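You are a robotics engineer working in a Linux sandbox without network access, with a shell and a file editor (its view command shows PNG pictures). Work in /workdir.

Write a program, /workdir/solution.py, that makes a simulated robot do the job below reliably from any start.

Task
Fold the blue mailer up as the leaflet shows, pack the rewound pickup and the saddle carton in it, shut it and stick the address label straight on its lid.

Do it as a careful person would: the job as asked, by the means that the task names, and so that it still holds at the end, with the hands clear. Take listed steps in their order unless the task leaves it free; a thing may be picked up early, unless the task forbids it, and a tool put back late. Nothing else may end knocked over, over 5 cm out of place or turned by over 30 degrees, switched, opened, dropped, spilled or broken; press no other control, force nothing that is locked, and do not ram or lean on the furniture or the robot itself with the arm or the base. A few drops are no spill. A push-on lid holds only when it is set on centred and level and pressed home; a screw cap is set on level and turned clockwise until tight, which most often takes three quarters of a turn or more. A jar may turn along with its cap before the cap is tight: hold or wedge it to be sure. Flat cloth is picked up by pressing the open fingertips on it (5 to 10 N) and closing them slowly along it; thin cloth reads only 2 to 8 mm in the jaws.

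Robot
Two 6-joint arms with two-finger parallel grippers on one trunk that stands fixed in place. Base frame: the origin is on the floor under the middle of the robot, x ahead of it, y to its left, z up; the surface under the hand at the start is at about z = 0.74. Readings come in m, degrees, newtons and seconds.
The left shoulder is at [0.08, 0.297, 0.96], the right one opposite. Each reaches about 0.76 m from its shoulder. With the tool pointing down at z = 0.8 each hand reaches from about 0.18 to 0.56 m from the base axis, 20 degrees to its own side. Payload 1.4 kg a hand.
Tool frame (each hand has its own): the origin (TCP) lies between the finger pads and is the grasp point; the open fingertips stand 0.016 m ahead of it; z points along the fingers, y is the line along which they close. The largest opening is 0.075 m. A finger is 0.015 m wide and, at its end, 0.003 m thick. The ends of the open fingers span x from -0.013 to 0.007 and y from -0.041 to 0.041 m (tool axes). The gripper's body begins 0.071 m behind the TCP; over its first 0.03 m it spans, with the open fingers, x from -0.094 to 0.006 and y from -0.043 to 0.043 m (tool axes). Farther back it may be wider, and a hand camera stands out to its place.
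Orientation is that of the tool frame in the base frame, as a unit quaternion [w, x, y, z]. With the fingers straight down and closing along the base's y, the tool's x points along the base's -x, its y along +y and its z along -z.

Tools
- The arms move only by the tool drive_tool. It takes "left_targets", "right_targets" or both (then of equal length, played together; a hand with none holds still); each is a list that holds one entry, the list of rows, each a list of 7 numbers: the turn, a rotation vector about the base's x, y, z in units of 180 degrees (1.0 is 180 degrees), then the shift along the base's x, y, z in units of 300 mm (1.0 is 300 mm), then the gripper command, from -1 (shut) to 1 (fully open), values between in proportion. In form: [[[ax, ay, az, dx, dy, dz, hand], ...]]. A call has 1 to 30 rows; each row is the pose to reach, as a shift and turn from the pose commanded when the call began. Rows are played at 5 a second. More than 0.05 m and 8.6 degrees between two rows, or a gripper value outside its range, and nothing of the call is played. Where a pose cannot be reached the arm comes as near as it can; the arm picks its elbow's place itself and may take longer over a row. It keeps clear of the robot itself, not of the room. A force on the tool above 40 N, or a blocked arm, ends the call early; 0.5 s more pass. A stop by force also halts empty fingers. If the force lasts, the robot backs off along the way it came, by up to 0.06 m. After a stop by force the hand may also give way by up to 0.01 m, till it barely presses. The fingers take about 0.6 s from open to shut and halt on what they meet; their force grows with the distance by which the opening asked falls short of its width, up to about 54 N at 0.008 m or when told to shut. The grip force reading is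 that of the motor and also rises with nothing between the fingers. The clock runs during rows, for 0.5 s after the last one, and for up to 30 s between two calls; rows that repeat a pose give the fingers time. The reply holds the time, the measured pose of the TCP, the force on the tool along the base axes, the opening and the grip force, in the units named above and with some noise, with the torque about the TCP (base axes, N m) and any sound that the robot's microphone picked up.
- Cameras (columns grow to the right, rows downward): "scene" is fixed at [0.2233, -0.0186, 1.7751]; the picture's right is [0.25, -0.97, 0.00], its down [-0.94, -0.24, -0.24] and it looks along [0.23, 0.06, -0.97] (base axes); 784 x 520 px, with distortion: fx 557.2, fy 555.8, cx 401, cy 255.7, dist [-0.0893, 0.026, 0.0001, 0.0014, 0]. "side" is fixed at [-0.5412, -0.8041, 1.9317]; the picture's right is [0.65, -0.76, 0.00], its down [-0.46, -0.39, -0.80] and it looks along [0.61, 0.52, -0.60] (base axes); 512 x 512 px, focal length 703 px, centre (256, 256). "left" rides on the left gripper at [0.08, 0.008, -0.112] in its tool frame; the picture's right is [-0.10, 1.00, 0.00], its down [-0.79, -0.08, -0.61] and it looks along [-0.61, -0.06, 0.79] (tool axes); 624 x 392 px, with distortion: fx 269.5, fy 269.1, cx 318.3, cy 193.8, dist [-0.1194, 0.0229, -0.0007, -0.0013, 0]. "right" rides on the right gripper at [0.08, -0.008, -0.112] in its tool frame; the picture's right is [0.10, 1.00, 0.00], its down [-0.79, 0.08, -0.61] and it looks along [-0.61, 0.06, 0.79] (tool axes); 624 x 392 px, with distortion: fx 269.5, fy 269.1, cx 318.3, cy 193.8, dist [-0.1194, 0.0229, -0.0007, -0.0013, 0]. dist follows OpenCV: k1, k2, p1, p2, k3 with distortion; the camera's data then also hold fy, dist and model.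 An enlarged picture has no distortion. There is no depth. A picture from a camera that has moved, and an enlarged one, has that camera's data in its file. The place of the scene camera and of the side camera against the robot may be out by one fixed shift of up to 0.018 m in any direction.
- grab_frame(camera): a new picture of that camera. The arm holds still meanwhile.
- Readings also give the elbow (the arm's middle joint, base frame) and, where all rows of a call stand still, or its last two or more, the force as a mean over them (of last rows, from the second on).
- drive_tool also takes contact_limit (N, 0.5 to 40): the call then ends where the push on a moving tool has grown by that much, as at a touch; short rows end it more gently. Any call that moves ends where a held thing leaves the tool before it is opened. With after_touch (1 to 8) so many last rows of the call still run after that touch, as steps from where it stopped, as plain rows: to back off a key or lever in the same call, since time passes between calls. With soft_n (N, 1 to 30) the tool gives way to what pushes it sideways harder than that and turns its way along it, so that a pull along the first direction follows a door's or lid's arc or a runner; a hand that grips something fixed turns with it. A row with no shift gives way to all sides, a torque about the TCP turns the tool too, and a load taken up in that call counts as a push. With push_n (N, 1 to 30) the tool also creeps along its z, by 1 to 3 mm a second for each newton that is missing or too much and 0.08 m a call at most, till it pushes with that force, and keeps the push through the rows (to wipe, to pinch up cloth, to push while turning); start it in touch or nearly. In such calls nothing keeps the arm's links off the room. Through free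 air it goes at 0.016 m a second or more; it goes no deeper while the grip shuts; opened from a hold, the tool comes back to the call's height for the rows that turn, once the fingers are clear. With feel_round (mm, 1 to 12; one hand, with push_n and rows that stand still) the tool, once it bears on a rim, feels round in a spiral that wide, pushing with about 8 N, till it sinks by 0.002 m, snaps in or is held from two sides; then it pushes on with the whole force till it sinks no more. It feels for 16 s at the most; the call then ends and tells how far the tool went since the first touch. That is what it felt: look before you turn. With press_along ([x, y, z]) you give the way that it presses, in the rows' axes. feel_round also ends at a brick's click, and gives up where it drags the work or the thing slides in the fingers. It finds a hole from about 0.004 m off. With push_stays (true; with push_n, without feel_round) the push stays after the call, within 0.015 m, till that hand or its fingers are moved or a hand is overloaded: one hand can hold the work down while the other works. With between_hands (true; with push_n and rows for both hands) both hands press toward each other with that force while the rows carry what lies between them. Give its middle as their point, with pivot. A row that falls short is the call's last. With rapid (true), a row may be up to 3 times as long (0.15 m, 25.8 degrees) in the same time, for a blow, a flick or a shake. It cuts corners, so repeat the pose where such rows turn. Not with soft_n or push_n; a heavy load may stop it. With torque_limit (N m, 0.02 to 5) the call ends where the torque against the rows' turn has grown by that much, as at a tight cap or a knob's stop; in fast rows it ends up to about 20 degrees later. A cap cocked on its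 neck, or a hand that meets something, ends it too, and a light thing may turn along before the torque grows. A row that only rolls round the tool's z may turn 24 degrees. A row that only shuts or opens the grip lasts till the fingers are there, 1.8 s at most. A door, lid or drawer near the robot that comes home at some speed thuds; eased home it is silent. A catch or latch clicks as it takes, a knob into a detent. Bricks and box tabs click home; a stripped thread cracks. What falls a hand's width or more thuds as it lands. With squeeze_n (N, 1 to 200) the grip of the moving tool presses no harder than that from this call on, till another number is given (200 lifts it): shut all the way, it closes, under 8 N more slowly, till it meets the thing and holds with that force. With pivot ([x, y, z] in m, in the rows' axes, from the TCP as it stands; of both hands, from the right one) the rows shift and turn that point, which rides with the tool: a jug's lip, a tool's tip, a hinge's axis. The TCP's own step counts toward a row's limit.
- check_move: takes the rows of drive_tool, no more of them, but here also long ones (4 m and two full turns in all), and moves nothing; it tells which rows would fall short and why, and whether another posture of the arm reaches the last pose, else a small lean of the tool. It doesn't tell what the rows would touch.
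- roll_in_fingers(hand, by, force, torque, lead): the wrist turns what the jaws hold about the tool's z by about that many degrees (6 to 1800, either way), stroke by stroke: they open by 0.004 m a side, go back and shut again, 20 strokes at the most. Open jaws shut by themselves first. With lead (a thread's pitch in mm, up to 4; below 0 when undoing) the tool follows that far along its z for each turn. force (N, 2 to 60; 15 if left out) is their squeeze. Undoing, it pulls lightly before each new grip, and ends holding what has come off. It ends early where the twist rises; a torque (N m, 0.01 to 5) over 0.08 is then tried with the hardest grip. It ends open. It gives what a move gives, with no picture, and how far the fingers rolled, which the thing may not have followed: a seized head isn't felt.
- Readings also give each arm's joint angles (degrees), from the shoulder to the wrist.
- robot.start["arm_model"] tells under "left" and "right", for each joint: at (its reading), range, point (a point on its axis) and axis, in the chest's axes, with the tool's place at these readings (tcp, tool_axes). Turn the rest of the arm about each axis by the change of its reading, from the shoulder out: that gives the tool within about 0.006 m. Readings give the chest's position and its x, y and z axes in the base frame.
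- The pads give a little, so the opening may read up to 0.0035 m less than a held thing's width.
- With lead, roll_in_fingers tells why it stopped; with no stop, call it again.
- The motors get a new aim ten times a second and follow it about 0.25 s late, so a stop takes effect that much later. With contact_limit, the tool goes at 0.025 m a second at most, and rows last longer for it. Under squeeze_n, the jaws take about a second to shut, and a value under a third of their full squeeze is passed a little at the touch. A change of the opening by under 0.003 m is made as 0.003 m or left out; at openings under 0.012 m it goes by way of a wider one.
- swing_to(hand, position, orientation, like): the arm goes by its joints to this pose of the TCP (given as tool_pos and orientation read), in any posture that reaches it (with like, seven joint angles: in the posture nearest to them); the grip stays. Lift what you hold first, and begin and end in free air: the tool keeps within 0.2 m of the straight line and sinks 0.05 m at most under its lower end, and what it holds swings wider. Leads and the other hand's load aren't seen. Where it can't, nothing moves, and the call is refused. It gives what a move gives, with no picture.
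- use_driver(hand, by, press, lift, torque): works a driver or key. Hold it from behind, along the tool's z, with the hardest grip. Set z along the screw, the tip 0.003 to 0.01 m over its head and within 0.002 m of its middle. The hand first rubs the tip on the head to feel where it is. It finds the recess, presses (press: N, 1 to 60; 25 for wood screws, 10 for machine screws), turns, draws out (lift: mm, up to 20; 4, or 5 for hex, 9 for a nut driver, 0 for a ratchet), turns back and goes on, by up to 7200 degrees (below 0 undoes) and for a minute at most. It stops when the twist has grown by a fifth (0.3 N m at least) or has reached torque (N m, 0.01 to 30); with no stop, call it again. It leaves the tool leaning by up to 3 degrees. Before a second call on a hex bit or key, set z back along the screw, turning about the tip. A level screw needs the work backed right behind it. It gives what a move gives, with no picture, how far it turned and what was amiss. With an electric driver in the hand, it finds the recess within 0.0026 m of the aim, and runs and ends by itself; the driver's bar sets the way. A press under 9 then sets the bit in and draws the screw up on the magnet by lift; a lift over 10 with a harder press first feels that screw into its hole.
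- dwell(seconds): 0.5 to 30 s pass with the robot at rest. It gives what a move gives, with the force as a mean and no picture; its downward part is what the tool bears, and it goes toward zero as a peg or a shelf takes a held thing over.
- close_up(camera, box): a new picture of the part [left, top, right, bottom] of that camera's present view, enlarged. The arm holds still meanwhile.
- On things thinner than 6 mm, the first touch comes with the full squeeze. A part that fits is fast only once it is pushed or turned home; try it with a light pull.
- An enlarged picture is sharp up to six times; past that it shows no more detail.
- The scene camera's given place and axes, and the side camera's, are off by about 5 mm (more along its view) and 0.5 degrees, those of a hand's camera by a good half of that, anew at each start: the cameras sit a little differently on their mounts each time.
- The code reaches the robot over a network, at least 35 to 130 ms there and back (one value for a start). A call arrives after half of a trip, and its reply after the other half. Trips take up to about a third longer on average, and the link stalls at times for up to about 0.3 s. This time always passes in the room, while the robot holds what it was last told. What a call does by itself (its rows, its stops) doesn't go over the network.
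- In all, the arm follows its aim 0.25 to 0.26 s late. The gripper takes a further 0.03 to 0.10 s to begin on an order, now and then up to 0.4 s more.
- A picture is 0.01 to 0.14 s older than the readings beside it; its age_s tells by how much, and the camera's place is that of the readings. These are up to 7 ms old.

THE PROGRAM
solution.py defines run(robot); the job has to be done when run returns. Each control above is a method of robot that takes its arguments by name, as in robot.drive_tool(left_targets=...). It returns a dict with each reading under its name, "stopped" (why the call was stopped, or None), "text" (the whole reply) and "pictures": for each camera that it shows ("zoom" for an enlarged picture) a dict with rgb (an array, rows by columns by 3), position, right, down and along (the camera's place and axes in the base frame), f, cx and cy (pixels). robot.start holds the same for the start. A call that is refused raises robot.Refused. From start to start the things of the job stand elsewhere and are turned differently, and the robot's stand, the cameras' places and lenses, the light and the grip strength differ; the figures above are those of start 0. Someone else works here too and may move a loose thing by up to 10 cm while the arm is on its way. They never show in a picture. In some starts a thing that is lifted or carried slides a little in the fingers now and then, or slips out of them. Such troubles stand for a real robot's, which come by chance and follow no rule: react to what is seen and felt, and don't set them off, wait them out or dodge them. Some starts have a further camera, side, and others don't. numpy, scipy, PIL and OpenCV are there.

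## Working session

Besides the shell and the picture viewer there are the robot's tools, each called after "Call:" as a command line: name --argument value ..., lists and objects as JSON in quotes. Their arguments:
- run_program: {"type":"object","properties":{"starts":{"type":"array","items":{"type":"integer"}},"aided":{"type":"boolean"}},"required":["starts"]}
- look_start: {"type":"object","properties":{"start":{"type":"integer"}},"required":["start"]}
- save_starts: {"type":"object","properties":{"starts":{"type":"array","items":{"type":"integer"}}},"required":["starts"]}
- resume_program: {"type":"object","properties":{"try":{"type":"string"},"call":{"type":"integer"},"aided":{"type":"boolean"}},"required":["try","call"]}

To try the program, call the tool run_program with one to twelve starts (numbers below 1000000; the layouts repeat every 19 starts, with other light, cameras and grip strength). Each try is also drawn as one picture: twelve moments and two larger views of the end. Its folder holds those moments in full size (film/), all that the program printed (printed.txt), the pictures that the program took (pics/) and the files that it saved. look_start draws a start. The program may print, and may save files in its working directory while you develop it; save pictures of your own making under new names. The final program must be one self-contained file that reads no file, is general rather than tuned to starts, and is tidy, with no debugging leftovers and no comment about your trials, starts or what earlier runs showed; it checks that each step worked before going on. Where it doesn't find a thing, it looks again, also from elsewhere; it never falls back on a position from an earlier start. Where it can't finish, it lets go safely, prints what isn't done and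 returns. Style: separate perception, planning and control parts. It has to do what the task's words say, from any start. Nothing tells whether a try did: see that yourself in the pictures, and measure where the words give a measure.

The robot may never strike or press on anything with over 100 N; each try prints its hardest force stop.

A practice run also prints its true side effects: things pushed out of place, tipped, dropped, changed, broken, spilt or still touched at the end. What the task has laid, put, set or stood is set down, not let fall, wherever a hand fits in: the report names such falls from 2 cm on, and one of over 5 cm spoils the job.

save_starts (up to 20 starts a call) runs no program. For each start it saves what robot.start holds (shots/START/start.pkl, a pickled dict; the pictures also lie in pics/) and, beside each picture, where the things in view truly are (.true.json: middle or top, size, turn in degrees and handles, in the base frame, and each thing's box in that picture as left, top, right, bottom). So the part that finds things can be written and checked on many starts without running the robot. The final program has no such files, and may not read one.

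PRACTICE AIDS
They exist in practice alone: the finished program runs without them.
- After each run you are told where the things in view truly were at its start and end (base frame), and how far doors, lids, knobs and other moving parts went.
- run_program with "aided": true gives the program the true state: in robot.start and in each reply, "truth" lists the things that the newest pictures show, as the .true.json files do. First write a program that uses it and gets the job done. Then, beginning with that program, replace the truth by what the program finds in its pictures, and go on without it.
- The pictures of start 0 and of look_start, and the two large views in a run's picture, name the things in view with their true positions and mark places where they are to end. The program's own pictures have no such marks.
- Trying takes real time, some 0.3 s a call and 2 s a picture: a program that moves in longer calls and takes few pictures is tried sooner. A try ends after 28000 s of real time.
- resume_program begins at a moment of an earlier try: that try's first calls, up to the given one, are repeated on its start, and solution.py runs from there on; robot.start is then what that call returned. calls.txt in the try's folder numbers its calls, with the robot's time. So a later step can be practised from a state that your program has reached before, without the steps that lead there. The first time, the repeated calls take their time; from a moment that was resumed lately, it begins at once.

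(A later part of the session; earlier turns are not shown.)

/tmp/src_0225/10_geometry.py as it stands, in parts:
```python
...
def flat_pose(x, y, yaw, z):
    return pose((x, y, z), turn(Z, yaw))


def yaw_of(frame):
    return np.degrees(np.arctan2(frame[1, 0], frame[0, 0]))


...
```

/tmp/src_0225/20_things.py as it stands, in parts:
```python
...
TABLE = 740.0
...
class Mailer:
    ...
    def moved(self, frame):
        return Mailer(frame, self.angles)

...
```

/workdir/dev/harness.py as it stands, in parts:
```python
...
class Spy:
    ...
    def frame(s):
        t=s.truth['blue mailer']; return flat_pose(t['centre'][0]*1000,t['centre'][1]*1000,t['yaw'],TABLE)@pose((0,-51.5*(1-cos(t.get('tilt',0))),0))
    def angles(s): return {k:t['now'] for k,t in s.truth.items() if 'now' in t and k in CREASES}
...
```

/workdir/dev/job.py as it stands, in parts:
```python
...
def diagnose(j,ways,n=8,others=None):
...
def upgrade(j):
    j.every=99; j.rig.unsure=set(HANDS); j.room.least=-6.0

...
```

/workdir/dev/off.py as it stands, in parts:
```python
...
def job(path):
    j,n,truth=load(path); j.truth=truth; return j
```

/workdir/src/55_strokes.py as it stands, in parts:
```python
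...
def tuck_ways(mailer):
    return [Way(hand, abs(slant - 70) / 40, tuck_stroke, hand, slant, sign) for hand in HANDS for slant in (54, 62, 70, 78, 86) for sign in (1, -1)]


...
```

```bash
cd /workdir && sed -n 290,580p src/70_job.py; cat dev/job.py
```

```text
        self.unpin(hand)
        self.help_with(way)
        self.approach(hand, sum(self.choose([way], None if slides else self.pinning(hand))[1], []))
        take, there, back = self.choose([way], None if slides else self.pinning(hand))[1]
        self.take_up(hand, take)
        if slides:
            self.park(other)
        self.push(hand, there) if way.pushes else self.play(hand, there)
        if grips(take) and self.rig.opening(hand) < 1:
            raise Setback("the card slipped out of the fingers")
        if seconds:
            self.rig.wait(seconds)
        if finish:
            finish(hand, there[-1])
        self.play(hand, back)
        self.check(hand)

    def achieve(self, aim, done, step, tries=4):
        """Do a step until its aim is reached; after a setback, take stock first."""
        for _ in range(tries):
            if done():
                return
            try:
                step()
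            except Setback as setback:
                print(f"Trying again to {aim}: {setback}.")
                self.let_go()
                self.locate()
        if not done():
            raise Trouble(f"could not {aim}")


# ======================================================================================
# The job: folding, packing and labelling
# ======================================================================================

class Packer(Handler):
    """Picks up the things that are to be packed and sets them down."""

    def spot(self, name, camera, reach=30, yaws=np.arange(-24, 25, 8)):
        """Look for a thing round where it was, and take it as this camera has it; gives whether it was seen."""
        was = self.things[name]
        frame = find_figure(self.rig.look(camera), FIGURES[name], was[:3, 3], reach, yaw_of(was) + yaws)
        if frame is not None:
            self.note(name, frame)
        return frame is not None

    def search(self, name):
        """Find a thing that is not where it was."""
        self.note(name, self.find(name, *((self.things[name][:3, 3], reach, np.arange(0, 180, 8)) for reach in (130, 400))))
        self.stow(name)

    def stow(self, name):
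        """Count a thing as packed if it lies within the box's walls."""
        berth = inverse(self.mailer.frame) @ self.things[name]
        if self.fast and (np.abs(apply(berth, box_corners(SIZES[name]))[:, :2]) < (HALF_WIDTH + 4, HALF_DEPTH + 8)).all():
            self.packed[name] = berth
            del self.room.blocks[name]

    def picks(self, name):
        """The ways in which a thing can be picked up where it lies, once the mailer is out of the way."""
        elsewhere = self.mailer.moved(pose((2000, 0, TABLE)))
        return [way for way in pick_ways(name, self.things[name]) if best_way(self.rig.arms, self.room, elsewhere, [way])[1]]

    def holds(self, hand, name):
        return abs(self.rig.opening(hand) + 1 - SIZES[name][1]) < 3.5

    def fetch(self, way):
        """Grip a thing where the hand's camera sees it and lift it; gives its pose in the hand."""
        hand, (name, was, pitch, roll, _) = way.hand, way.details
        above = way.strokes(self.mailer)[0][0]
        self.park(OTHER[hand])
        self.unpin(hand)
        self.go(hand, above.pose, above.opening)
        if self.spot(name, hand) and np.linalg.norm((self.things[name] - was)[:3, 3]) < 15:
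            take, lift, _ = pick_stroke(self.mailer, name, self.things[name], pitch, roll)
            self.play(hand, take, hold=4)
            self.play(hand, lift)
            if self.holds(hand, name):
                return inverse(take[-1].pose) @ self.things[name]
            self.play(hand, take[::-1])
        self.search(name)
        raise Setback(f"the {name} was not where it had been")

    def transfer(self, way):
        """Take a thing to its place."""
        hand, arm, name = way.hand, self.rig.arms[way.hand], way.details[0]
        in_hand, (_, (_, *there), back) = self.fetch(way), way.strokes(self.mailer)
        del self.room.blocks[name]
        arm.load = apply(in_hand, box_corners(np.maximum(np.subtract(SIZES[name], 18), 0), (0, 0, 12))[::2])
        self.go(hand, there[0].pose, there[0].opening)
        arm.load = NO_LOAD
        if not back[0].apart and self.observe(hand):
            there, back = ([stop.at(self.mailer.frame) for stop in stops] for stops in (there, back))
        self.play(hand, there)
        arrived = self.holds(hand, name)
        self.play(hand, back[:1], hold=3)
        self.play(hand, back[1:])
        placed = back[0].pose @ in_hand
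        self.note(name, flat_pose(*placed[:2, 3], yaw_of(placed), TABLE))
        if not arrived:
            self.search(name)
            raise Setback(f"the {name} slipped out of the fingers")
        self.stow(name)

    def better_places(self, name):
        """Places to set a thing aside, if it lies where the work will be."""
        now = max(FAR_ENOUGH - distance_from_work(self.mailer, self.things[name]), 0) / 12
        return [place for place in parking_places(self.rig.arms["left"], self.room, self.mailer, name) if place[1] < now - 2.5]

    def clear_table(self):
        for name in sorted(ITEMS, key=lambda name: distance_from_work(self.mailer, self.things[name])):
            self.achieve(f"set the {name} aside", lambda: not self.better_places(name),
                         lambda: self.transfer(self.choose(transfer_ways(self.picks(name), self.better_places(name)[:40:2]))[0]))

    def pack(self):
        def step(name):
            picks = self.picks(name)
            return lambda mailer: transfer_ways(picks, berths(mailer, name))

        for name in ITEMS:
            self.achieve(f"pack the {name}", lambda: name in self.packed,
                         lambda: self.transfer(self.way_for(*(step(name) for name in ITEMS if name not in self.packed))), 5)


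class Job(Packer):
    """The steps of the leaflet."""

    def get_ready(self):
        self.survey()
        self.achieve("calibrate", lambda: self.rig.arms["left"].zero_error.any(), self.calibrate, 3)
        self.survey()

    def fold(self, name, least, steps, seconds, tries=3):
        """Bend a crease, in the first of some steps' ways, until it rests at an angle."""
        self.achieve(f"fold the {name}", lambda: self.mailer.angles[name] > least, lambda: self.perform(self.way_for(*steps), seconds), tries)

    def settled(self, *names):
        """Take some creases to stay as they are, since from now on they are hard to see."""
        self.fast |= {name: self.mailer.angles[name] for name in names}

    def raise_walls(self):
        self.fold("back", 32, (raise_ways, lay_ways), 8, 5)
        self.achieve("raise the front wall", lambda: self.mailer.angles["front"] > 28 and self.mailer.angles["base"] < 10, self.lay_down, 5)
        self.fold("front", 72, (front_ways, overfold_ways), 15)
        self.fold("back", 70, (overfold_ways,), 15)

    def lay_down(self):
        if self.mailer.angles["base"] < 10:
            self.perform(self.way_for(tip_ways))
        ways = lay_ways(self.mailer)
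        goal = place_for(self.rig.arms, self.room, ways[0].strokes(self.mailer)[-1][-1].mailer, [front_ways, overfold_ways])
        self.perform(self.carrying(ways, goal) or self.choose(ways)[0])

    def fold_ears(self):
        for side, wall in itertools.product(HANDS, ("back", "front")):
            self.fold(f"{side} {wall} ear", 72, (functools.partial(ear_ways, wall=wall, side=side),), 4)
        self.settled(*EARS["front"], *EARS["back"])

    def roll_sides(self):
        for side in HANDS:
            self.achieve(f"latch the {side} wall", lambda: f"{side} inner" in self.fast, functools.partial(self.roll_side, side))
        self.fast |= {"front": 89.5, "back": 91}

    def roll_side(self, side):
        steps = [functools.partial(ways, side=side) for ways in (stand_ways, roll_ways)]
        if self.mailer.angles[f"{side} outer"] < 25:
            self.perform(self.way_for(*steps), 4)
        self.perform(self.way_for(steps[1]), finish=functools.partial(self.latch, side))

    def latch(self, side, hand, pinch):
        """Pinch a rolled wall so that its tab lies over the slot; then lightly, and slide down it to drag the tab in."""
        def at(down, opening, force=0.0):
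            return Stop(pose(-down * Z) @ pinch.pose, self.mailer, opening, -force * Z, speed=30)

        rig, clicks = self.rig, self.rig.clicks
        for squeeze in (11, 9, 14):
            rig.follow(hand, [at(0, 0)], 5)
            rig.follow(hand, [at(0, 15)], 3)
            rig.follow(hand, [at(0, 0)], 8, squeeze_n=squeeze)
            for force in LATCH_FORCES:
                rig.follow(hand, [at(force / 2.5, 0, force)], 2)
                if rig.clicks > clicks or pinch.pose[2, 3] - rig.tip(hand)[2, 3] > 10:
                    break
            rig.follow(hand, [at(14, 0), at(14, 15), at(0, 15)], squeeze_n=200)
            if rig.clicks > clicks:
                self.fast |= dict.fromkeys(side_parts(side), 90)
                return

    def fold_flaps(self):
        self.fold("tuck", 72, (tuck_ways,), 6)
        self.settled("tuck")
        for side in HANDS:
            self.fold(f"{side} wing", 80, (functools.partial(wing_ways, side=side),), 4)
            self.settled(f"{side} wing")

    def is_shut(self):
        return self.mailer.angles["lid"] > 85

    def shut_lid(self):
        def step():
            if self.mailer.angles["lid"] < 66:
                peels = self.peels()
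                self.perform(self.way_for(shut_ways, lambda mailer: stick_ways(mailer, peels)), 3)
            self.perform(self.choose(press_ways(self.mailer, [(0, -30, 0)]))[0])

        self.achieve("shut the lid", self.is_shut, step)

    def peels(self):
        """The ways in which the label can be peeled off the feeder."""
        ways = peel_ways(self.things["feeder"] @ pose(LABEL_ON_FEEDER))
        return [way for way in ways if best_way(self.rig.arms, self.room, self.mailer, [way])[1]]

    def peel(self, grip):
        def strokes():
            return peel_stroke(self.mailer, self.things["feeder"] @ pose(LABEL_ON_FEEDER), grip)

        self.park("left")
        self.go("right", strokes()[0][0].pose, strokes()[0][0].opening)
        if not self.spot("feeder", "right", 15, np.arange(-6, 7, 3)):
            self.note("feeder", self.find("feeder", HAUNTS["feeder"]))
            raise Setback("the label was not where it had been")
        take, there, back = strokes()
        self.play("right", take, hold=4)
        self.play("right", there + back)

    def label_amiss(self, expected):
        """How the label is off a pose in the mailer's frame, seen from above; None if it is not near there."""
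        view, by_hand = self.rig.look("scene", self.mailer.point(0, 0, 60), 130), self.mailer
        self.fit(view, by_hand)
        box, self.mailer = self.mailer.frame, by_hand.folded(self.mailer.angles)
        found = find_figure(view, label_figure(expected), box[:3, 3], 30, yaw_of(box) + np.arange(-20, 21, 4))
        return None if found is None else flat_pose(*(inverse(box) @ found)[:2, 3], yaw_of(inverse(box) @ found), 0)

    def stick_label(self):
        peels = self.peels()
        way = self.way_for(lambda mailer: stick_ways(mailer, peels))
        self.peel(*way.details)
        self.approach("right", way.strokes(self.mailer)[0])
        amiss = self.label_amiss(hanging_label(*way.details, 30))
        if amiss is None:
            raise Setback("the label did not come along")
        take, there, back = self.choose([Way("right", 0, stick_stroke, *way.details, amiss)])[1]
        self.play("right", take + there)
        self.pins["right"] = there[-1:] + back
        self.pin("left", best_help(self.rig.arms, self.room, way, there[-1:] + back)[1])
        self.unpin("right")
        self.labelled = True

    def label(self):
        self.labelled = False
        self.achieve("stick the label on", lambda: self.labelled, self.stick_label)
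        rows = [(LABEL_ON_LID[0], y, opening) for opening in (0, 38) for y in np.linspace(35, -33, 6)]
        self.perform(self.choose(press_ways(self.mailer, rows))[0])

    def finish(self):
        """With the hands clear, see that the lid stays shut and that the label is on it."""
        for _ in range(3):
            self.let_go()
            self.locate()
            if self.is_shut():
                break
            self.shut_lid()
        amiss = self.label_amiss(pose(LABEL_ON_LID))
        if not self.is_shut() or amiss is None or abs(yaw_of(amiss)) > 6:
            raise Trouble("the lid does not stay shut" if not self.is_shut() else "the label is not straight on the lid")


def run(robot):
    job = Job(robot)
    steps = {"find the things": job.get_ready, "clear the table": job.clear_table, "raise the front and back walls": job.raise_walls,
             "fold the ears in": job.fold_ears, "roll the side walls over": job.roll_sides, "pack": job.pack,
             "fold the tuck and the wings": job.fold_flaps, "shut the lid": job.shut_lid, "stick the label on": job.label,
             "check the parcel": job.finish}
    try:
        for name, step in list(steps.items()):
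            step()
            del steps[name]
        print("The mailer is packed, shut and labelled.")
    except (Trouble, robot.Refused) as trouble:
        print(f"Stopped: {trouble}. Not done: {'; '.join(steps)}.")
        job.let_go()
# ---------------- dev job
Final=Job; final_run=run
class Job(Final):
    every=99; quiet=True; fix=np.eye(4); last=None
    def __init__(s,robot): Final.__init__(s,Spy(robot))
    def calibrate(s):
        Final.calibrate(s); cal=s.rig.calibration; spy=s.rig.robot
        print('cal',np.round(np.percentile([float(np.std(edge_errors(v,e,s.mailer.frame,cal.camera_frame(v)))) for v,e in cal.sightings],(50,100)),1),len(cal.sightings))
        if spy.truth: s.fix=s.mailer.frame@inverse(spy.frame())
        cal.fingertips={h:[] for h in HANDS}
    def fit(s,view,old):
        dd=dict(s.doubts); t=time.time(); ok=Final.fit(s,view,old); spy=s.rig.robot; d=inverse(old.frame)@s.mailer.frame; A=s.mailer.angles; e=''
        if spy.truth:
            keep(s,view,old,dd)
            if 'blue mailer' in spy.fresh and ok:
                m=inverse(s.mailer.frame)@s.fix@spy.frame()
                if np.linalg.norm(m[:2,3])>7 or abs(yaw_of(m))>3: e=f' OFF{np.round(m[:2,3]).astype(int).tolist()}y{yaw_of(m):.0f}'
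                elif spy.truth['blue mailer']['tilt']<3: s.fix=blend(s.fix,s.mailer.frame@inverse(spy.frame()),0.5)
        T={k:a for k,a in spy.angles().items() if k in spy.fresh}
        print(f'[{spy.n}] {"seen" if ok else "UNSEEN"} {(view.hand or "s")[0]} d{np.round(d[:3,3]).astype(int).tolist()}y{yaw_of(d):.0f}{e}'.replace(', ',','),' '.join(f'{SHORT[k]}={a:.0f}'+(f'?{s.doubts[k]:.0f}' if s.doubts[k]>6 else '')+(f'!{T[k]:.0f}' if abs(T.get(k,a)-a)>4 else '') for k,a in A.items() if k not in s.fast and (abs(a)>3.5 or abs(T.get(k,a)-a)>4)))
        if getattr(s,'cheat',0): s.mailer=s.mailer.folded({k:a for k,a in T.items() if k not in s.fast})
        return ok
    def choose(s,ways,others=None):
        t=time.time()
        try: way,st=Final.choose(s,ways,others)
        except Trouble: diagnose(s,ways,4,others); raise
        if way is s.last: return way,st
        s.last=way; a,b=st[0][0].mailer.frame,st[-1][-1].mailer.frame; P=lambda f:f'({f[0,3]:.0f},{f[1,3]:.0f},{yaw_of(f):.0f})'
        print(f'WAY {way.hand} {way.maker.__name__}{str([round(float(d)) if isinstance(d,float) else d for d in way.details if not isinstance(d,(dict,np.ndarray,list))]).replace(" ","")} {P(a)}{"" if np.allclose(a,b) else "->"+P(b)}',s.attitude(sum(st,[]))); return way,st
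    def pin(s,hand,pin): Final.pin(s,hand,pin); s.show('pin '+s.attitude([pin])+' ',hand,s.pins[hand][0])
    def true_item(s,name):
        t=s.rig.robot.truth.get({'pickup':'rewound pickup','carton':'saddle carton','feeder':'label feeder','leaflet':'leaflet'}[name]); return f"{np.round(np.array(t['centre'])*1000).astype(int).tolist()} {t['yaw']:.0f} t{t.get('tilt')}" if t else '-'
    def survey(s):
        Final.survey(s); print('survey',s.room.near_edge,s.room.left_edge,*[f'{n}{np.round(f[:2,3]).astype(int).tolist()}{yaw_of(f):.0f}/{s.true_item(n)}' for n,f in s.things.items() if n!='leaflet'])
    def transfer(s,way):
        name=way.details[0]; print('transfer',name,way.hand,way.details[2:4]); Final.transfer(s,way); b=s.things[name]; print('moved',name,'->',b[:2,3],round(yaw_of(b)),name in s.packed); checkpoint(s,s.rig,str(s.rig.robot.n))
    def spot(s,name,cam,*a):
        was=s.things[name]; ok=Final.spot(s,name,cam,*a); b=s.things[name]; print(f'[{s.rig.robot.n}] spot',name,cam,ok,b[:2,3],round(yaw_of(b)),'d',(b-was)[:2,3],'true',s.true_item(name)); return ok
    def label_amiss(s,e):
        a=Final.label_amiss(s,e); spy=s.rig.robot; t=spy.truth.get('address label')
        print('label amiss',a if a is None else (a[:2,3],round(yaw_of(a))),'exp',e[:3,3],t and (apply(inverse(spy.frame()),np.array(t['centre'])*1000),round(t['yaw']-yaw_of(spy.frame())),t['tilt'])); return a
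    def show(s,tag,hand,stop=None):
        rig=s.rig; spy=rig.robot; I=inverse(s.mailer.frame); T=I@rig.tip(hand); want=(stop.mailer if stop else s.mailer).angles
        e=I[:3,:3]@(rig.tip(hand)-stop.pose)[:3,3] if stop else np.zeros(0); r=lambda v:str(np.round(v).astype(int).tolist()).replace(' ',''); M=''
        if 'blue mailer' in spy.fresh:
            m=inverse((stop.mailer if stop else s.mailer).frame)@s.fix@spy.frame(); M=f' M{r(m[:2,3])}y{yaw_of(m):.0f}t{spy.truth["blue mailer"]["tilt"]}'
        print(f'[{spy.n}] {tag} {hand[0]}{r(T[:3,3])} e{r(e)} F{r(I[:3,:3]@rig.force(hand))} o{rig.opening(hand):.1f}{M}',
              ' '.join(f'{SHORT[k]}={a:.0f}/{want[k]:.0f}' for k,a in spy.angles().items() if k in spy.fresh and k not in s.fast and max(abs(a-s.mailer.angles[k]),abs(a-want[k]))>4.5))
    def attitude(s,stops):
        I=inverse(s.mailer.frame); f=lambda v: f'{np.degrees(np.arctan2(v[1],v[0])):.0f}'
        o=[f'{np.degrees(np.arccos(min(-T[2,2],1))):.0f}@{f(-T[:3,2])}c{f(T[:3,0])}' for T in (I@x.pose for x in stops)]
        o=[x for i,x in enumerate(o) if i==0 or x!=o[i-1]]
        return ' '.join(o if len(o)<5 else [o[int(i)] for i in np.linspace(0,len(o)-1,4)])
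    def zoom(s,h,name,r=35): save(s.rig.look(h,s.rig.tip(h)[:3,3],r),name)
    def play(s,hand,stops,hold=1):
        for i in range(0,len(stops),s.every):
            part=stops[i:i+s.every]; s.rig.follow(hand,part,hold); s.show(f'{i+len(part)}/{len(stops)}',hand,part[-1])
        if stops: s.expect(stops[-1].mailer)
    def push(s,hand,stops):
        f=s.rig.follow; got=[]
        def follow(h,st,*a,**k):
            r=f(h,st,*a,**k)
            if s.every<9 or st[0].pose is stops[-1].pose: s.show(f'push {np.linalg.norm(st[0].force):.1f}N',h,st[0])
            return r
        s.rig.follow=follow
        try: Final.push(s,hand,stops)
        finally: del s.rig.follow
    def perform(s,way,*a,**k):
        Final.perform(s,way,*a,**k); checkpoint(s,s.rig,str(s.rig.robot.n))
    def way_for(s,*steps):
        t=time.time(); c=best_way(s.rig.arms,s.room,s.mailer,steps[0](s.mailer),helped=True)[0]
        print('cost',round(c,1))
        if c>7: diagnose(s,steps[0](s.mailer),1)
        return Final.way_for(s,*steps)
STEPS='get_ready clear_table raise_walls fold_ears roll_sides pack fold_flaps shut_lid label finish'.split()
def do(j,first='get_ready',last='finish'):
    """Run some steps with the log in log.txt and a short account printed."""
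    import sys,io,contextlib,traceback
    class Tee:
        def __init__(s): s.f=open('log.txt','w'); s.out=sys.stdout
        def write(s,t):
            s.f.write(t); s.f.flush()
            if t.startswith('Trying'): s.out.write(f'[{j.rig.robot.n}] '+t[16:110]+'\n')
        def flush(s): pass
    t=time.time(); marks=[]; err=''
    with contextlib.redirect_stdout(Tee()):
        try:
            for name in STEPS[STEPS.index(first):STEPS.index(last)+1]:
                print('=====',name); getattr(j,name)(); checkpoint(j,j.rig,name); marks.append(f'{name}:{j.rig.robot.n}')
        except Exception as e:
            err=f'FAILED {name} [{j.rig.robot.n}] {e!r}'[:200]; print(''.join(traceback.format_exc().splitlines(1)[-9:])); checkpoint(j,j.rig,'fail')
    print(*marks,err or 'OK',f'{time.time()-t:.0f}s')
def keep(j,v,old,doubts):
    spy=j.rig.robot; os.makedirs('views',exist_ok=True)
    d={k:getattr(v,k) for k in ('frame','given','focal','centre','dist','hand')}; d['jpg']=cv2.imencode('.jpg',v.rgb,[1,97])[1]
    d|=dict(truth=j.fix@spy.frame(),angles=j.mailer.angles|{k:a for k,a in spy.angles().items() if k in spy.fresh},fresh=set(spy.fresh),guess=(old.frame,old.angles),doubts=doubts,balls=[j.rig.balls(h)[0] for h in HANDS],things=dict(j.things),fast=dict(j.fast),packed=dict(j.packed))
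    pickle.dump(d,open(f'views/{spy.n:03d}.pkl','wb'))
def resume(robot,*paths):
    def off(p):
        r=Un(open('/workdir/runs/'+p,'rb')).load()[0].rig.reply; return sum(np.abs(np.subtract(r[k],robot.start[k])).sum() for k in ('left_tool_pos','right_tool_pos'))
    path=min(paths,key=off); print('from',path)
    j,spy=restore(robot,'/workdir/runs/'+path); j.rig.robot=spy; j.rig.reply=robot.start; j.mailer=j.mailer.folded({})
    for a in j.rig.arms.values(): a.load=NO_LOAD
    upgrade(j)
    return j
def why(arm,room,stops,others=None):
    for i,st in enumerate(stops):
        ok=np.flatnonzero(np.isfinite(st.cost)); q,js=arm.solve(st.poses[ok]); g=js>4; o=f'stop {i}: n {len(ok)} joints ok {g.sum()} (best {js.max(initial=-99):.0f})'
        if g.any():
            b=arm.balls(q[g],st.opening); sl=room.slack(b,st.mailer,st.touch,st.ignore,others); k=sl.argmax(); o+=f' room ok {(sl>-3).sum()} (best {sl.max():.1f})'
            if sl.max()<0:
                c=b[k]; parts={n:st.mailer.distances(c,[n])-BALL_RADII-(CLEAR_IN_TOUCH if n in st.touch else CLEAR) for n in PANELS if n not in st.ignore}
                parts|={n:B.distances(c)-BALL_RADII-CLEAR for n,B in (room.blocks|{'platform':PLATFORM}).items() if n not in st.ignore}
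                parts['table']=c[:,2]-BALL_RADII-TABLE-(CLEAR_IN_TOUCH if 'table' in st.touch else CLEAR)
                o+=' '+' '.join(f'{n}:{v.min():.0f}(back {BALL_BACK[v.argmin()]:.0f})' for n,v in parts.items() if v.min()<0)
            if (sl>-3).any(): continue
        print(o)
    for n in range(1,len(stops)+1):
        if not np.isfinite(plan_stroke(arm,room,stops[:n],others)): print('dies at',n-1); break
    I=inverse(stops[0].mailer.frame); f=lambda v: f'{np.degrees(np.arctan2(v[1],v[0])):.0f}'
    for k in (max(n-2,0),n-1):
        st=stops[k]; c=rate(arm,room,st,np.arange(len(st.cost)),others); o=np.argsort(c)[:8]
        print(k,np.isfinite(c).sum(),[f'{np.degrees(np.arccos(min(-T[2,2],1))):.0f}@{f(-T[:3,2])}c{f(T[:3,0])}:{x:.1f}' for T,x in zip(I@st.poses[o],c[o])])
def reason(arm,room,st,others=None):
    ok=np.flatnonzero(np.isfinite(st.cost)); q,js=arm.solve(st.poses[ok]); g=js>4
    if not g.any():
        k=js.argmax(); d=np.degrees(np.minimum(q[k]-arm.limits[:,0],arm.limits[:,1]-q[k])); return f'j{d.argmin()}:{js[k]:.0f}'
    b=arm.balls(q[g],st.opening); sl=room.slack(b,st.mailer,st.touch,st.ignore,others); c=b[sl.argmax()]
    if sl.max()>room.least: return 'turn'
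    parts={SHORT.get(n,n):st.mailer.distances(c,[n])-BALL_RADII-(CLEAR_IN_TOUCH if n in st.touch else CLEAR) for n in PANELS if n not in st.ignore}
    parts|={n:B.distances(c)-BALL_RADII-(14 if n=='platform' else CLEAR) for n,B in (room.blocks|{'platform':PLATFORM}).items() if n not in st.ignore}
    parts['table']=c[:,2]-BALL_RADII-TABLE-(CLEAR_IN_TOUCH if 'table' in st.touch else CLEAR)
    n=min(parts,key=lambda n:parts[n].min()); return f'{n}:{parts[n].min():.0f}b{BALL_BACK[parts[n].argmin()]:.0f}'
def diagnose(j,ways,n=8,others=None):
    got=[]
    for w in ways:
        k,h,c=[d for d in w.details if not isinstance(d,(dict,np.ndarray))],w.hand,w.cost
        stops=sum(w.strokes(j.mailer),[]); arm=j.rig.arms[h]
        bad=[i for i,st in enumerate(stops) if not np.isfinite(rate(arm,j.room,st,np.flatnonzero(np.isfinite(st.cost)),others)).any()]
        got.append((len(bad)+c/10,h,k,bad,stops))
    for _,h,k,bad,stops in sorted(got,key=lambda g:g[0])[:n]:
        print(h[0],k,len(stops),' '.join(f'{i}={reason(j.rig.arms[h],j.room,stops[i],others)}' for i in bad[:7]) or f'{plan_stroke(j.rig.arms[h],j.room,stops,others):.1f}')
def upgrade(j):
    j.every=99; j.rig.unsure=set(HANDS); j.room.least=-6.0

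_plan_route=plan_route
def plan_route(*a):
    t=time.time()
    try: return _plan_route(*a)
    except Trouble:
        with open(f'route_{int(time.time())%10000}.pkl','wb') as f: Pk(f).dump(a)
        raise
    finally:
        if time.time()-t>3: print(f'route took {time.time()-t:.0f}s')
```

```bash
cd /workdir && cat dev/off.py && cat > /tmp/a.py <<'EOF'
import sys; sys.path.insert(0,'/workdir/dev')
from off import *
j=job('084_start1/ck_pack.pkl'); upgrade(j); j.room.blocks={}
print({k:round(v) for k,v in j.mailer.angles.items()}, j.mailer.frame[:2,3], yaw_of(j.mailer.frame))
for x,y,yaw in ((300,0,-90),(360,0,-90),(420,0,-90),(360,75,-105),(360,-75,-75),(360,75,-75)):
    j.mailer=j.mailer.moved(flat_pose(x,y,yaw,TABLE))
    print(x,y,yaw); diagnose(j,tuck_ways(j.mailer),5)
EOF
python3 /tmp/a.py; grep -n "def tuck_stroke" -A28 /tmp/src_0225/55_strokes.py; grep -n "def lid_hold_ways" -A8 /tmp/src_0225/55_strokes.py; grep -n "def tuck_ways" -A4 /tmp/src_0225/55_strokes.py
```

```text
# offline use: from off import *
import os,glob
_src=''.join(open(f).read() for f in sorted(glob.glob('/workdir/src/*.py'))+['/workdir/dev/harness.py','/workdir/dev/job.py'])
exec(compile(_src,'all','exec'),globals())
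def load(path):
    o=Un(open('/workdir/runs/'+path,'rb')).load()
    return o
def job(path):
    j,n,truth=load(path); j.truth=truth; return j
{'base': 0, 'front': 90, 'back': 86, 'lid': 3, 'tuck': 0, 'left front ear': 90, 'left back ear': 90, 'left outer': 90, 'left top': 90, 'left inner': 90, 'left wing': 1, 'right front ear': 90, 'right back ear': 90, 'right outer': 90, 'right top': 90, 'right inner': 90, 'right wing': 3} [400.7  35. ] -88.7022097839686
300 0 -90
l ['left', 70, -1] 18 6=j2:-3 7=j2:-14 8=j3:-38 9=j3:-60 10=j3:-66 11=j3:-68 12=j3:-66
r ['right', 70, 1] 18 6=j2:-3 7=j2:-14 8=j3:-38 9=j3:-60 10=j3:-66 11=j3:-68 12=j3:-66
l ['left', 62, -1] 18 6=j2:-2 7=j2:-15 8=j3:-41 9=j3:-65 10=j3:-71 11=j3:-72 12=j3:-71
r ['right', 62, 1] 18 6=j2:-2 7=j2:-15 8=j3:-41 9=j3:-65 10=j3:-71 11=j3:-72 12=j3:-71
l ['left', 54, -1] 18 6=j2:1 7=j2:-14 8=j3:-40 9=j3:-67 10=j3:-74 11=j3:-74 12=j3:-73
360 0 -90
l ['left', 62, 1] 18 8=j3:-10 9=j3:-34 10=j3:-50 11=j3:-61 12=j3:-50 13=j3:-33 14=j3:-8
r ['right', 62, -1] 18 8=j3:-10 9=j3:-34 10=j3:-50 11=j3:-61 12=j3:-50 13=j3:-33 14=j3:-8
l ['left', 54, 1] 18 8=j3:-15 9=j3:-41 10=j3:-57 11=j3:-67 12=j3:-57 13=j3:-40 14=j3:-12
r ['right', 54, -1] 18 8=j3:-15 9=j3:-41 10=j3:-57 11=j3:-66 12=j3:-57 13=j3:-40 14=j3:-12
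l ['left', 70, -1] 18 7=j2:-2 8=j3:-21 9=j3:-44 10=j3:-54 11=j3:-57 12=j3:-54 13=j3:-43
420 0 -90
l ['left', 62, 1] 18 8=j3:1 9=j3:-22 10=j3:-38 11=j3:-50 12=j3:-38 13=j3:-21 16=j3:1
l ['left', 70, 1] 18 2=j5:2 3=j5:2 4=j5:2 9=j3:-15 10=j3:-31 11=j3:-43 12=j3:-30
r ['right', 70, -1] 18 2=j5:2 3=j5:2 4=j5:2 9=j3:-15 10=j3:-31 11=j3:-43 12=j3:-30
r ['right', 62, -1] 18 8=j3:1 9=j3:-22 10=j3:-38 11=j3:-50 12=j3:-38 13=j3:-21 15=j3:3
l ['left', 70, -1] 18 8=j3:-8 9=j3:-30 10=j3:-42 11=j3:-47 12=j3:-42 13=j3:-30 14=j3:-6
360 75 -105
r ['right', 62, 1] 18 8=j3:-13 9=j3:-37 10=j3:-48 11=j3:-51 12=j3:-48 13=j3:-36 14=j3:-11
r ['right', 54, 1] 18 8=j3:-10 9=j3:-38 10=j3:-50 11=j3:-53 12=j3:-50 13=j3:-37 14=j3:-7
r ['right', 70, 1] 18 7=j2:2 8=j3:-16 9=j3:-35 10=j3:-44 11=j3:-46 12=j3:-44 13=j3:-34
l ['left', 62, 1] 18 0=j3:-2 8=j3:1 9=j3:-48 10=j3:-72 11=j3:-83 12=j3:-71 13=j3:-46
r ['right', 78, 1] 18 7=j2:2 8=j3:-16 9=j3:-31 10=j3:-38 11=j3:-39 12=j3:-38 13=j3:-30
360 -75 -75
l ['left', 62, -1] 18 8=j3:-13 9=j3:-37 10=j3:-48 11=j3:-51 12=j3:-48 13=j3:-36 14=j3:-11
l ['left', 54, -1] 18 8=j3:-10 9=j3:-38 10=j3:-50 11=j3:-53 12=j3:-50 13=j3:-37 14=j3:-7
l ['left', 70, -1] 18 7=j2:2 8=j3:-16 9=j3:-35 10=j3:-44 11=j3:-46 12=j3:-44 13=j3:-34
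l ['left', 78, -1] 18 7=j2:2 8=j3:-16 9=j3:-31 10=j3:-38 11=j3:-39 12=j3:-38 13=j3:-31
r ['right', 62, -1] 18 0=j3:-2 8=j3:1 9=j3:-48 10=j3:-72 11=j3:-83 12=j3:-71 13=j3:-46
360 75 -75
r ['right', 70, -1] 18 9=j3:-11 10=j3:-28 11=j3:-41 12=j3:-28 13=j3:-10 15=rw:-17b60
r ['right', 62, -1] 18 9=j3:-18 10=j3:-35 11=j3:-47 12=j3:-35 13=j3:-17 15=rw:-6b60
r ['right', 54, -1] 18 8=j3:2 9=j3:-24 10=j3:-41 11=j3:-52 12=j3:-41 13=j3:-23 16=j3:1
r ['right', 70, 1] 18 8=j3:-4 9=j3:-27 10=j3:-39 11=j3:-45 12=j3:-39 13=j3:-26 14=j3:-2
r ['right', 62, 1] 18 8=j3:-6 9=j3:-32 10=j3:-44 11=j3:-49 12=j3:-44 13=j3:-31 14=j3:-4
289:def tuck_stroke(mailer, along):
290-    """Push the tuck over while the other hand holds the lid; not too far, since its spring is what keeps the lid shut."""
291-    def push(angle, load=1.0, gap=0.0, reach=39):
292-        return push_stop(mailer.folded({"tuck": angle}), "tuck", (along, LID_END + reach), load * mailer.torque("tuck", angle) / reach,
293-                         gap, touch=("lid",), flank=3.0, speed=55)
294-
295-    now, rest = mailer.angles["tuck"], mailer.sprung_back({"tuck": 124}, held=True).angles["tuck"]
296-    there = [push(angle) for angle in (15, 32, 50, 68, 86, 105, 124) if angle > now + 4]
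297-    return [push(now, 0, 13), push(now, 0)], there, [push(105, 0.6), push(86, 0.3), push(rest, 0), push(rest, 0, 14)]
298-
299-
300-def wing_stroke(mailer, side):
301-    """Push a wing of the upright lid right round, low down so that the lid gives little."""
302-    wing = f"{side} wing"
303-
304-    def push(angle, load=0.0, gap=0.0, lid=0.0):
305-        state = mailer.folded({wing: angle, "lid": mailer.angles["lid"] + lid})
306-        return push_stop(state, wing, (SIDE[side] * 109, 155), load * mailer.torque(wing, angle) / 37, gap, touch=("lid",), flank=2.0, speed=55)
307-
308-    now = mailer.angles[wing]
309-    course = ((22, 1, 5), (45, 1, 8), (70, 1, 5), (95, 1, 0), (118, 1, -3), (138, 1, -4), (155, 1, -5))
310-    there = [push(angle, load, 0, lid) for angle, load, lid in course if angle > now + 5]
311-    return [push(now, 0, 13), push(now)], there, [push(132, 0.5), push(108, 0.1), push(88, 0, 3), push(88, 0, 14)]
312-
313-
314-def shut_stroke(mailer, leaning, slant, sign):
315-    """Wedge lid and tuck between the fingers, lower them until the tuck is behind the front wall, and press the lid home."""
316-    def stop(lid, lean, depth, opening, press=0.0, down=0.0, gap=0.0):
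317-        frame = mailer.folded({"lid": lid}).panel_frames()["lid"]
413:def lid_hold_ways(mailer, hand):
414-    """The lid is gripped across a flat wing, the fingers slanting so that their heel stays clear of the tuck."""
415-    s = SIDE[hand]
416-    return [Way(hand, abs(slant - 56) / 40, edge_hold_stroke, "lid", max(mailer.angles["lid"], 0), (s * 59, 155), 70, -s * slant, sign, 3)
417-            for slant, sign in ((40, -s), (52, -s), (64, -s), (74, s), (82, s))]
418-
419-
420-def wing_ways(mailer, side):
421-    return [Way(side, 0, wing_stroke, side, holds=front_hold_ways(mailer, OTHER[side], 12), pushes=True)]
409:def tuck_ways(mailer):
410-    return [Way(hand, along / 60, tuck_stroke, SIDE[hand] * along, holds=lid_hold_ways(mailer, OTHER[hand]), pushes=True) for hand in HANDS for along in (10, 35)]
411-
412-
413-def lid_hold_ways(mailer, hand):
```

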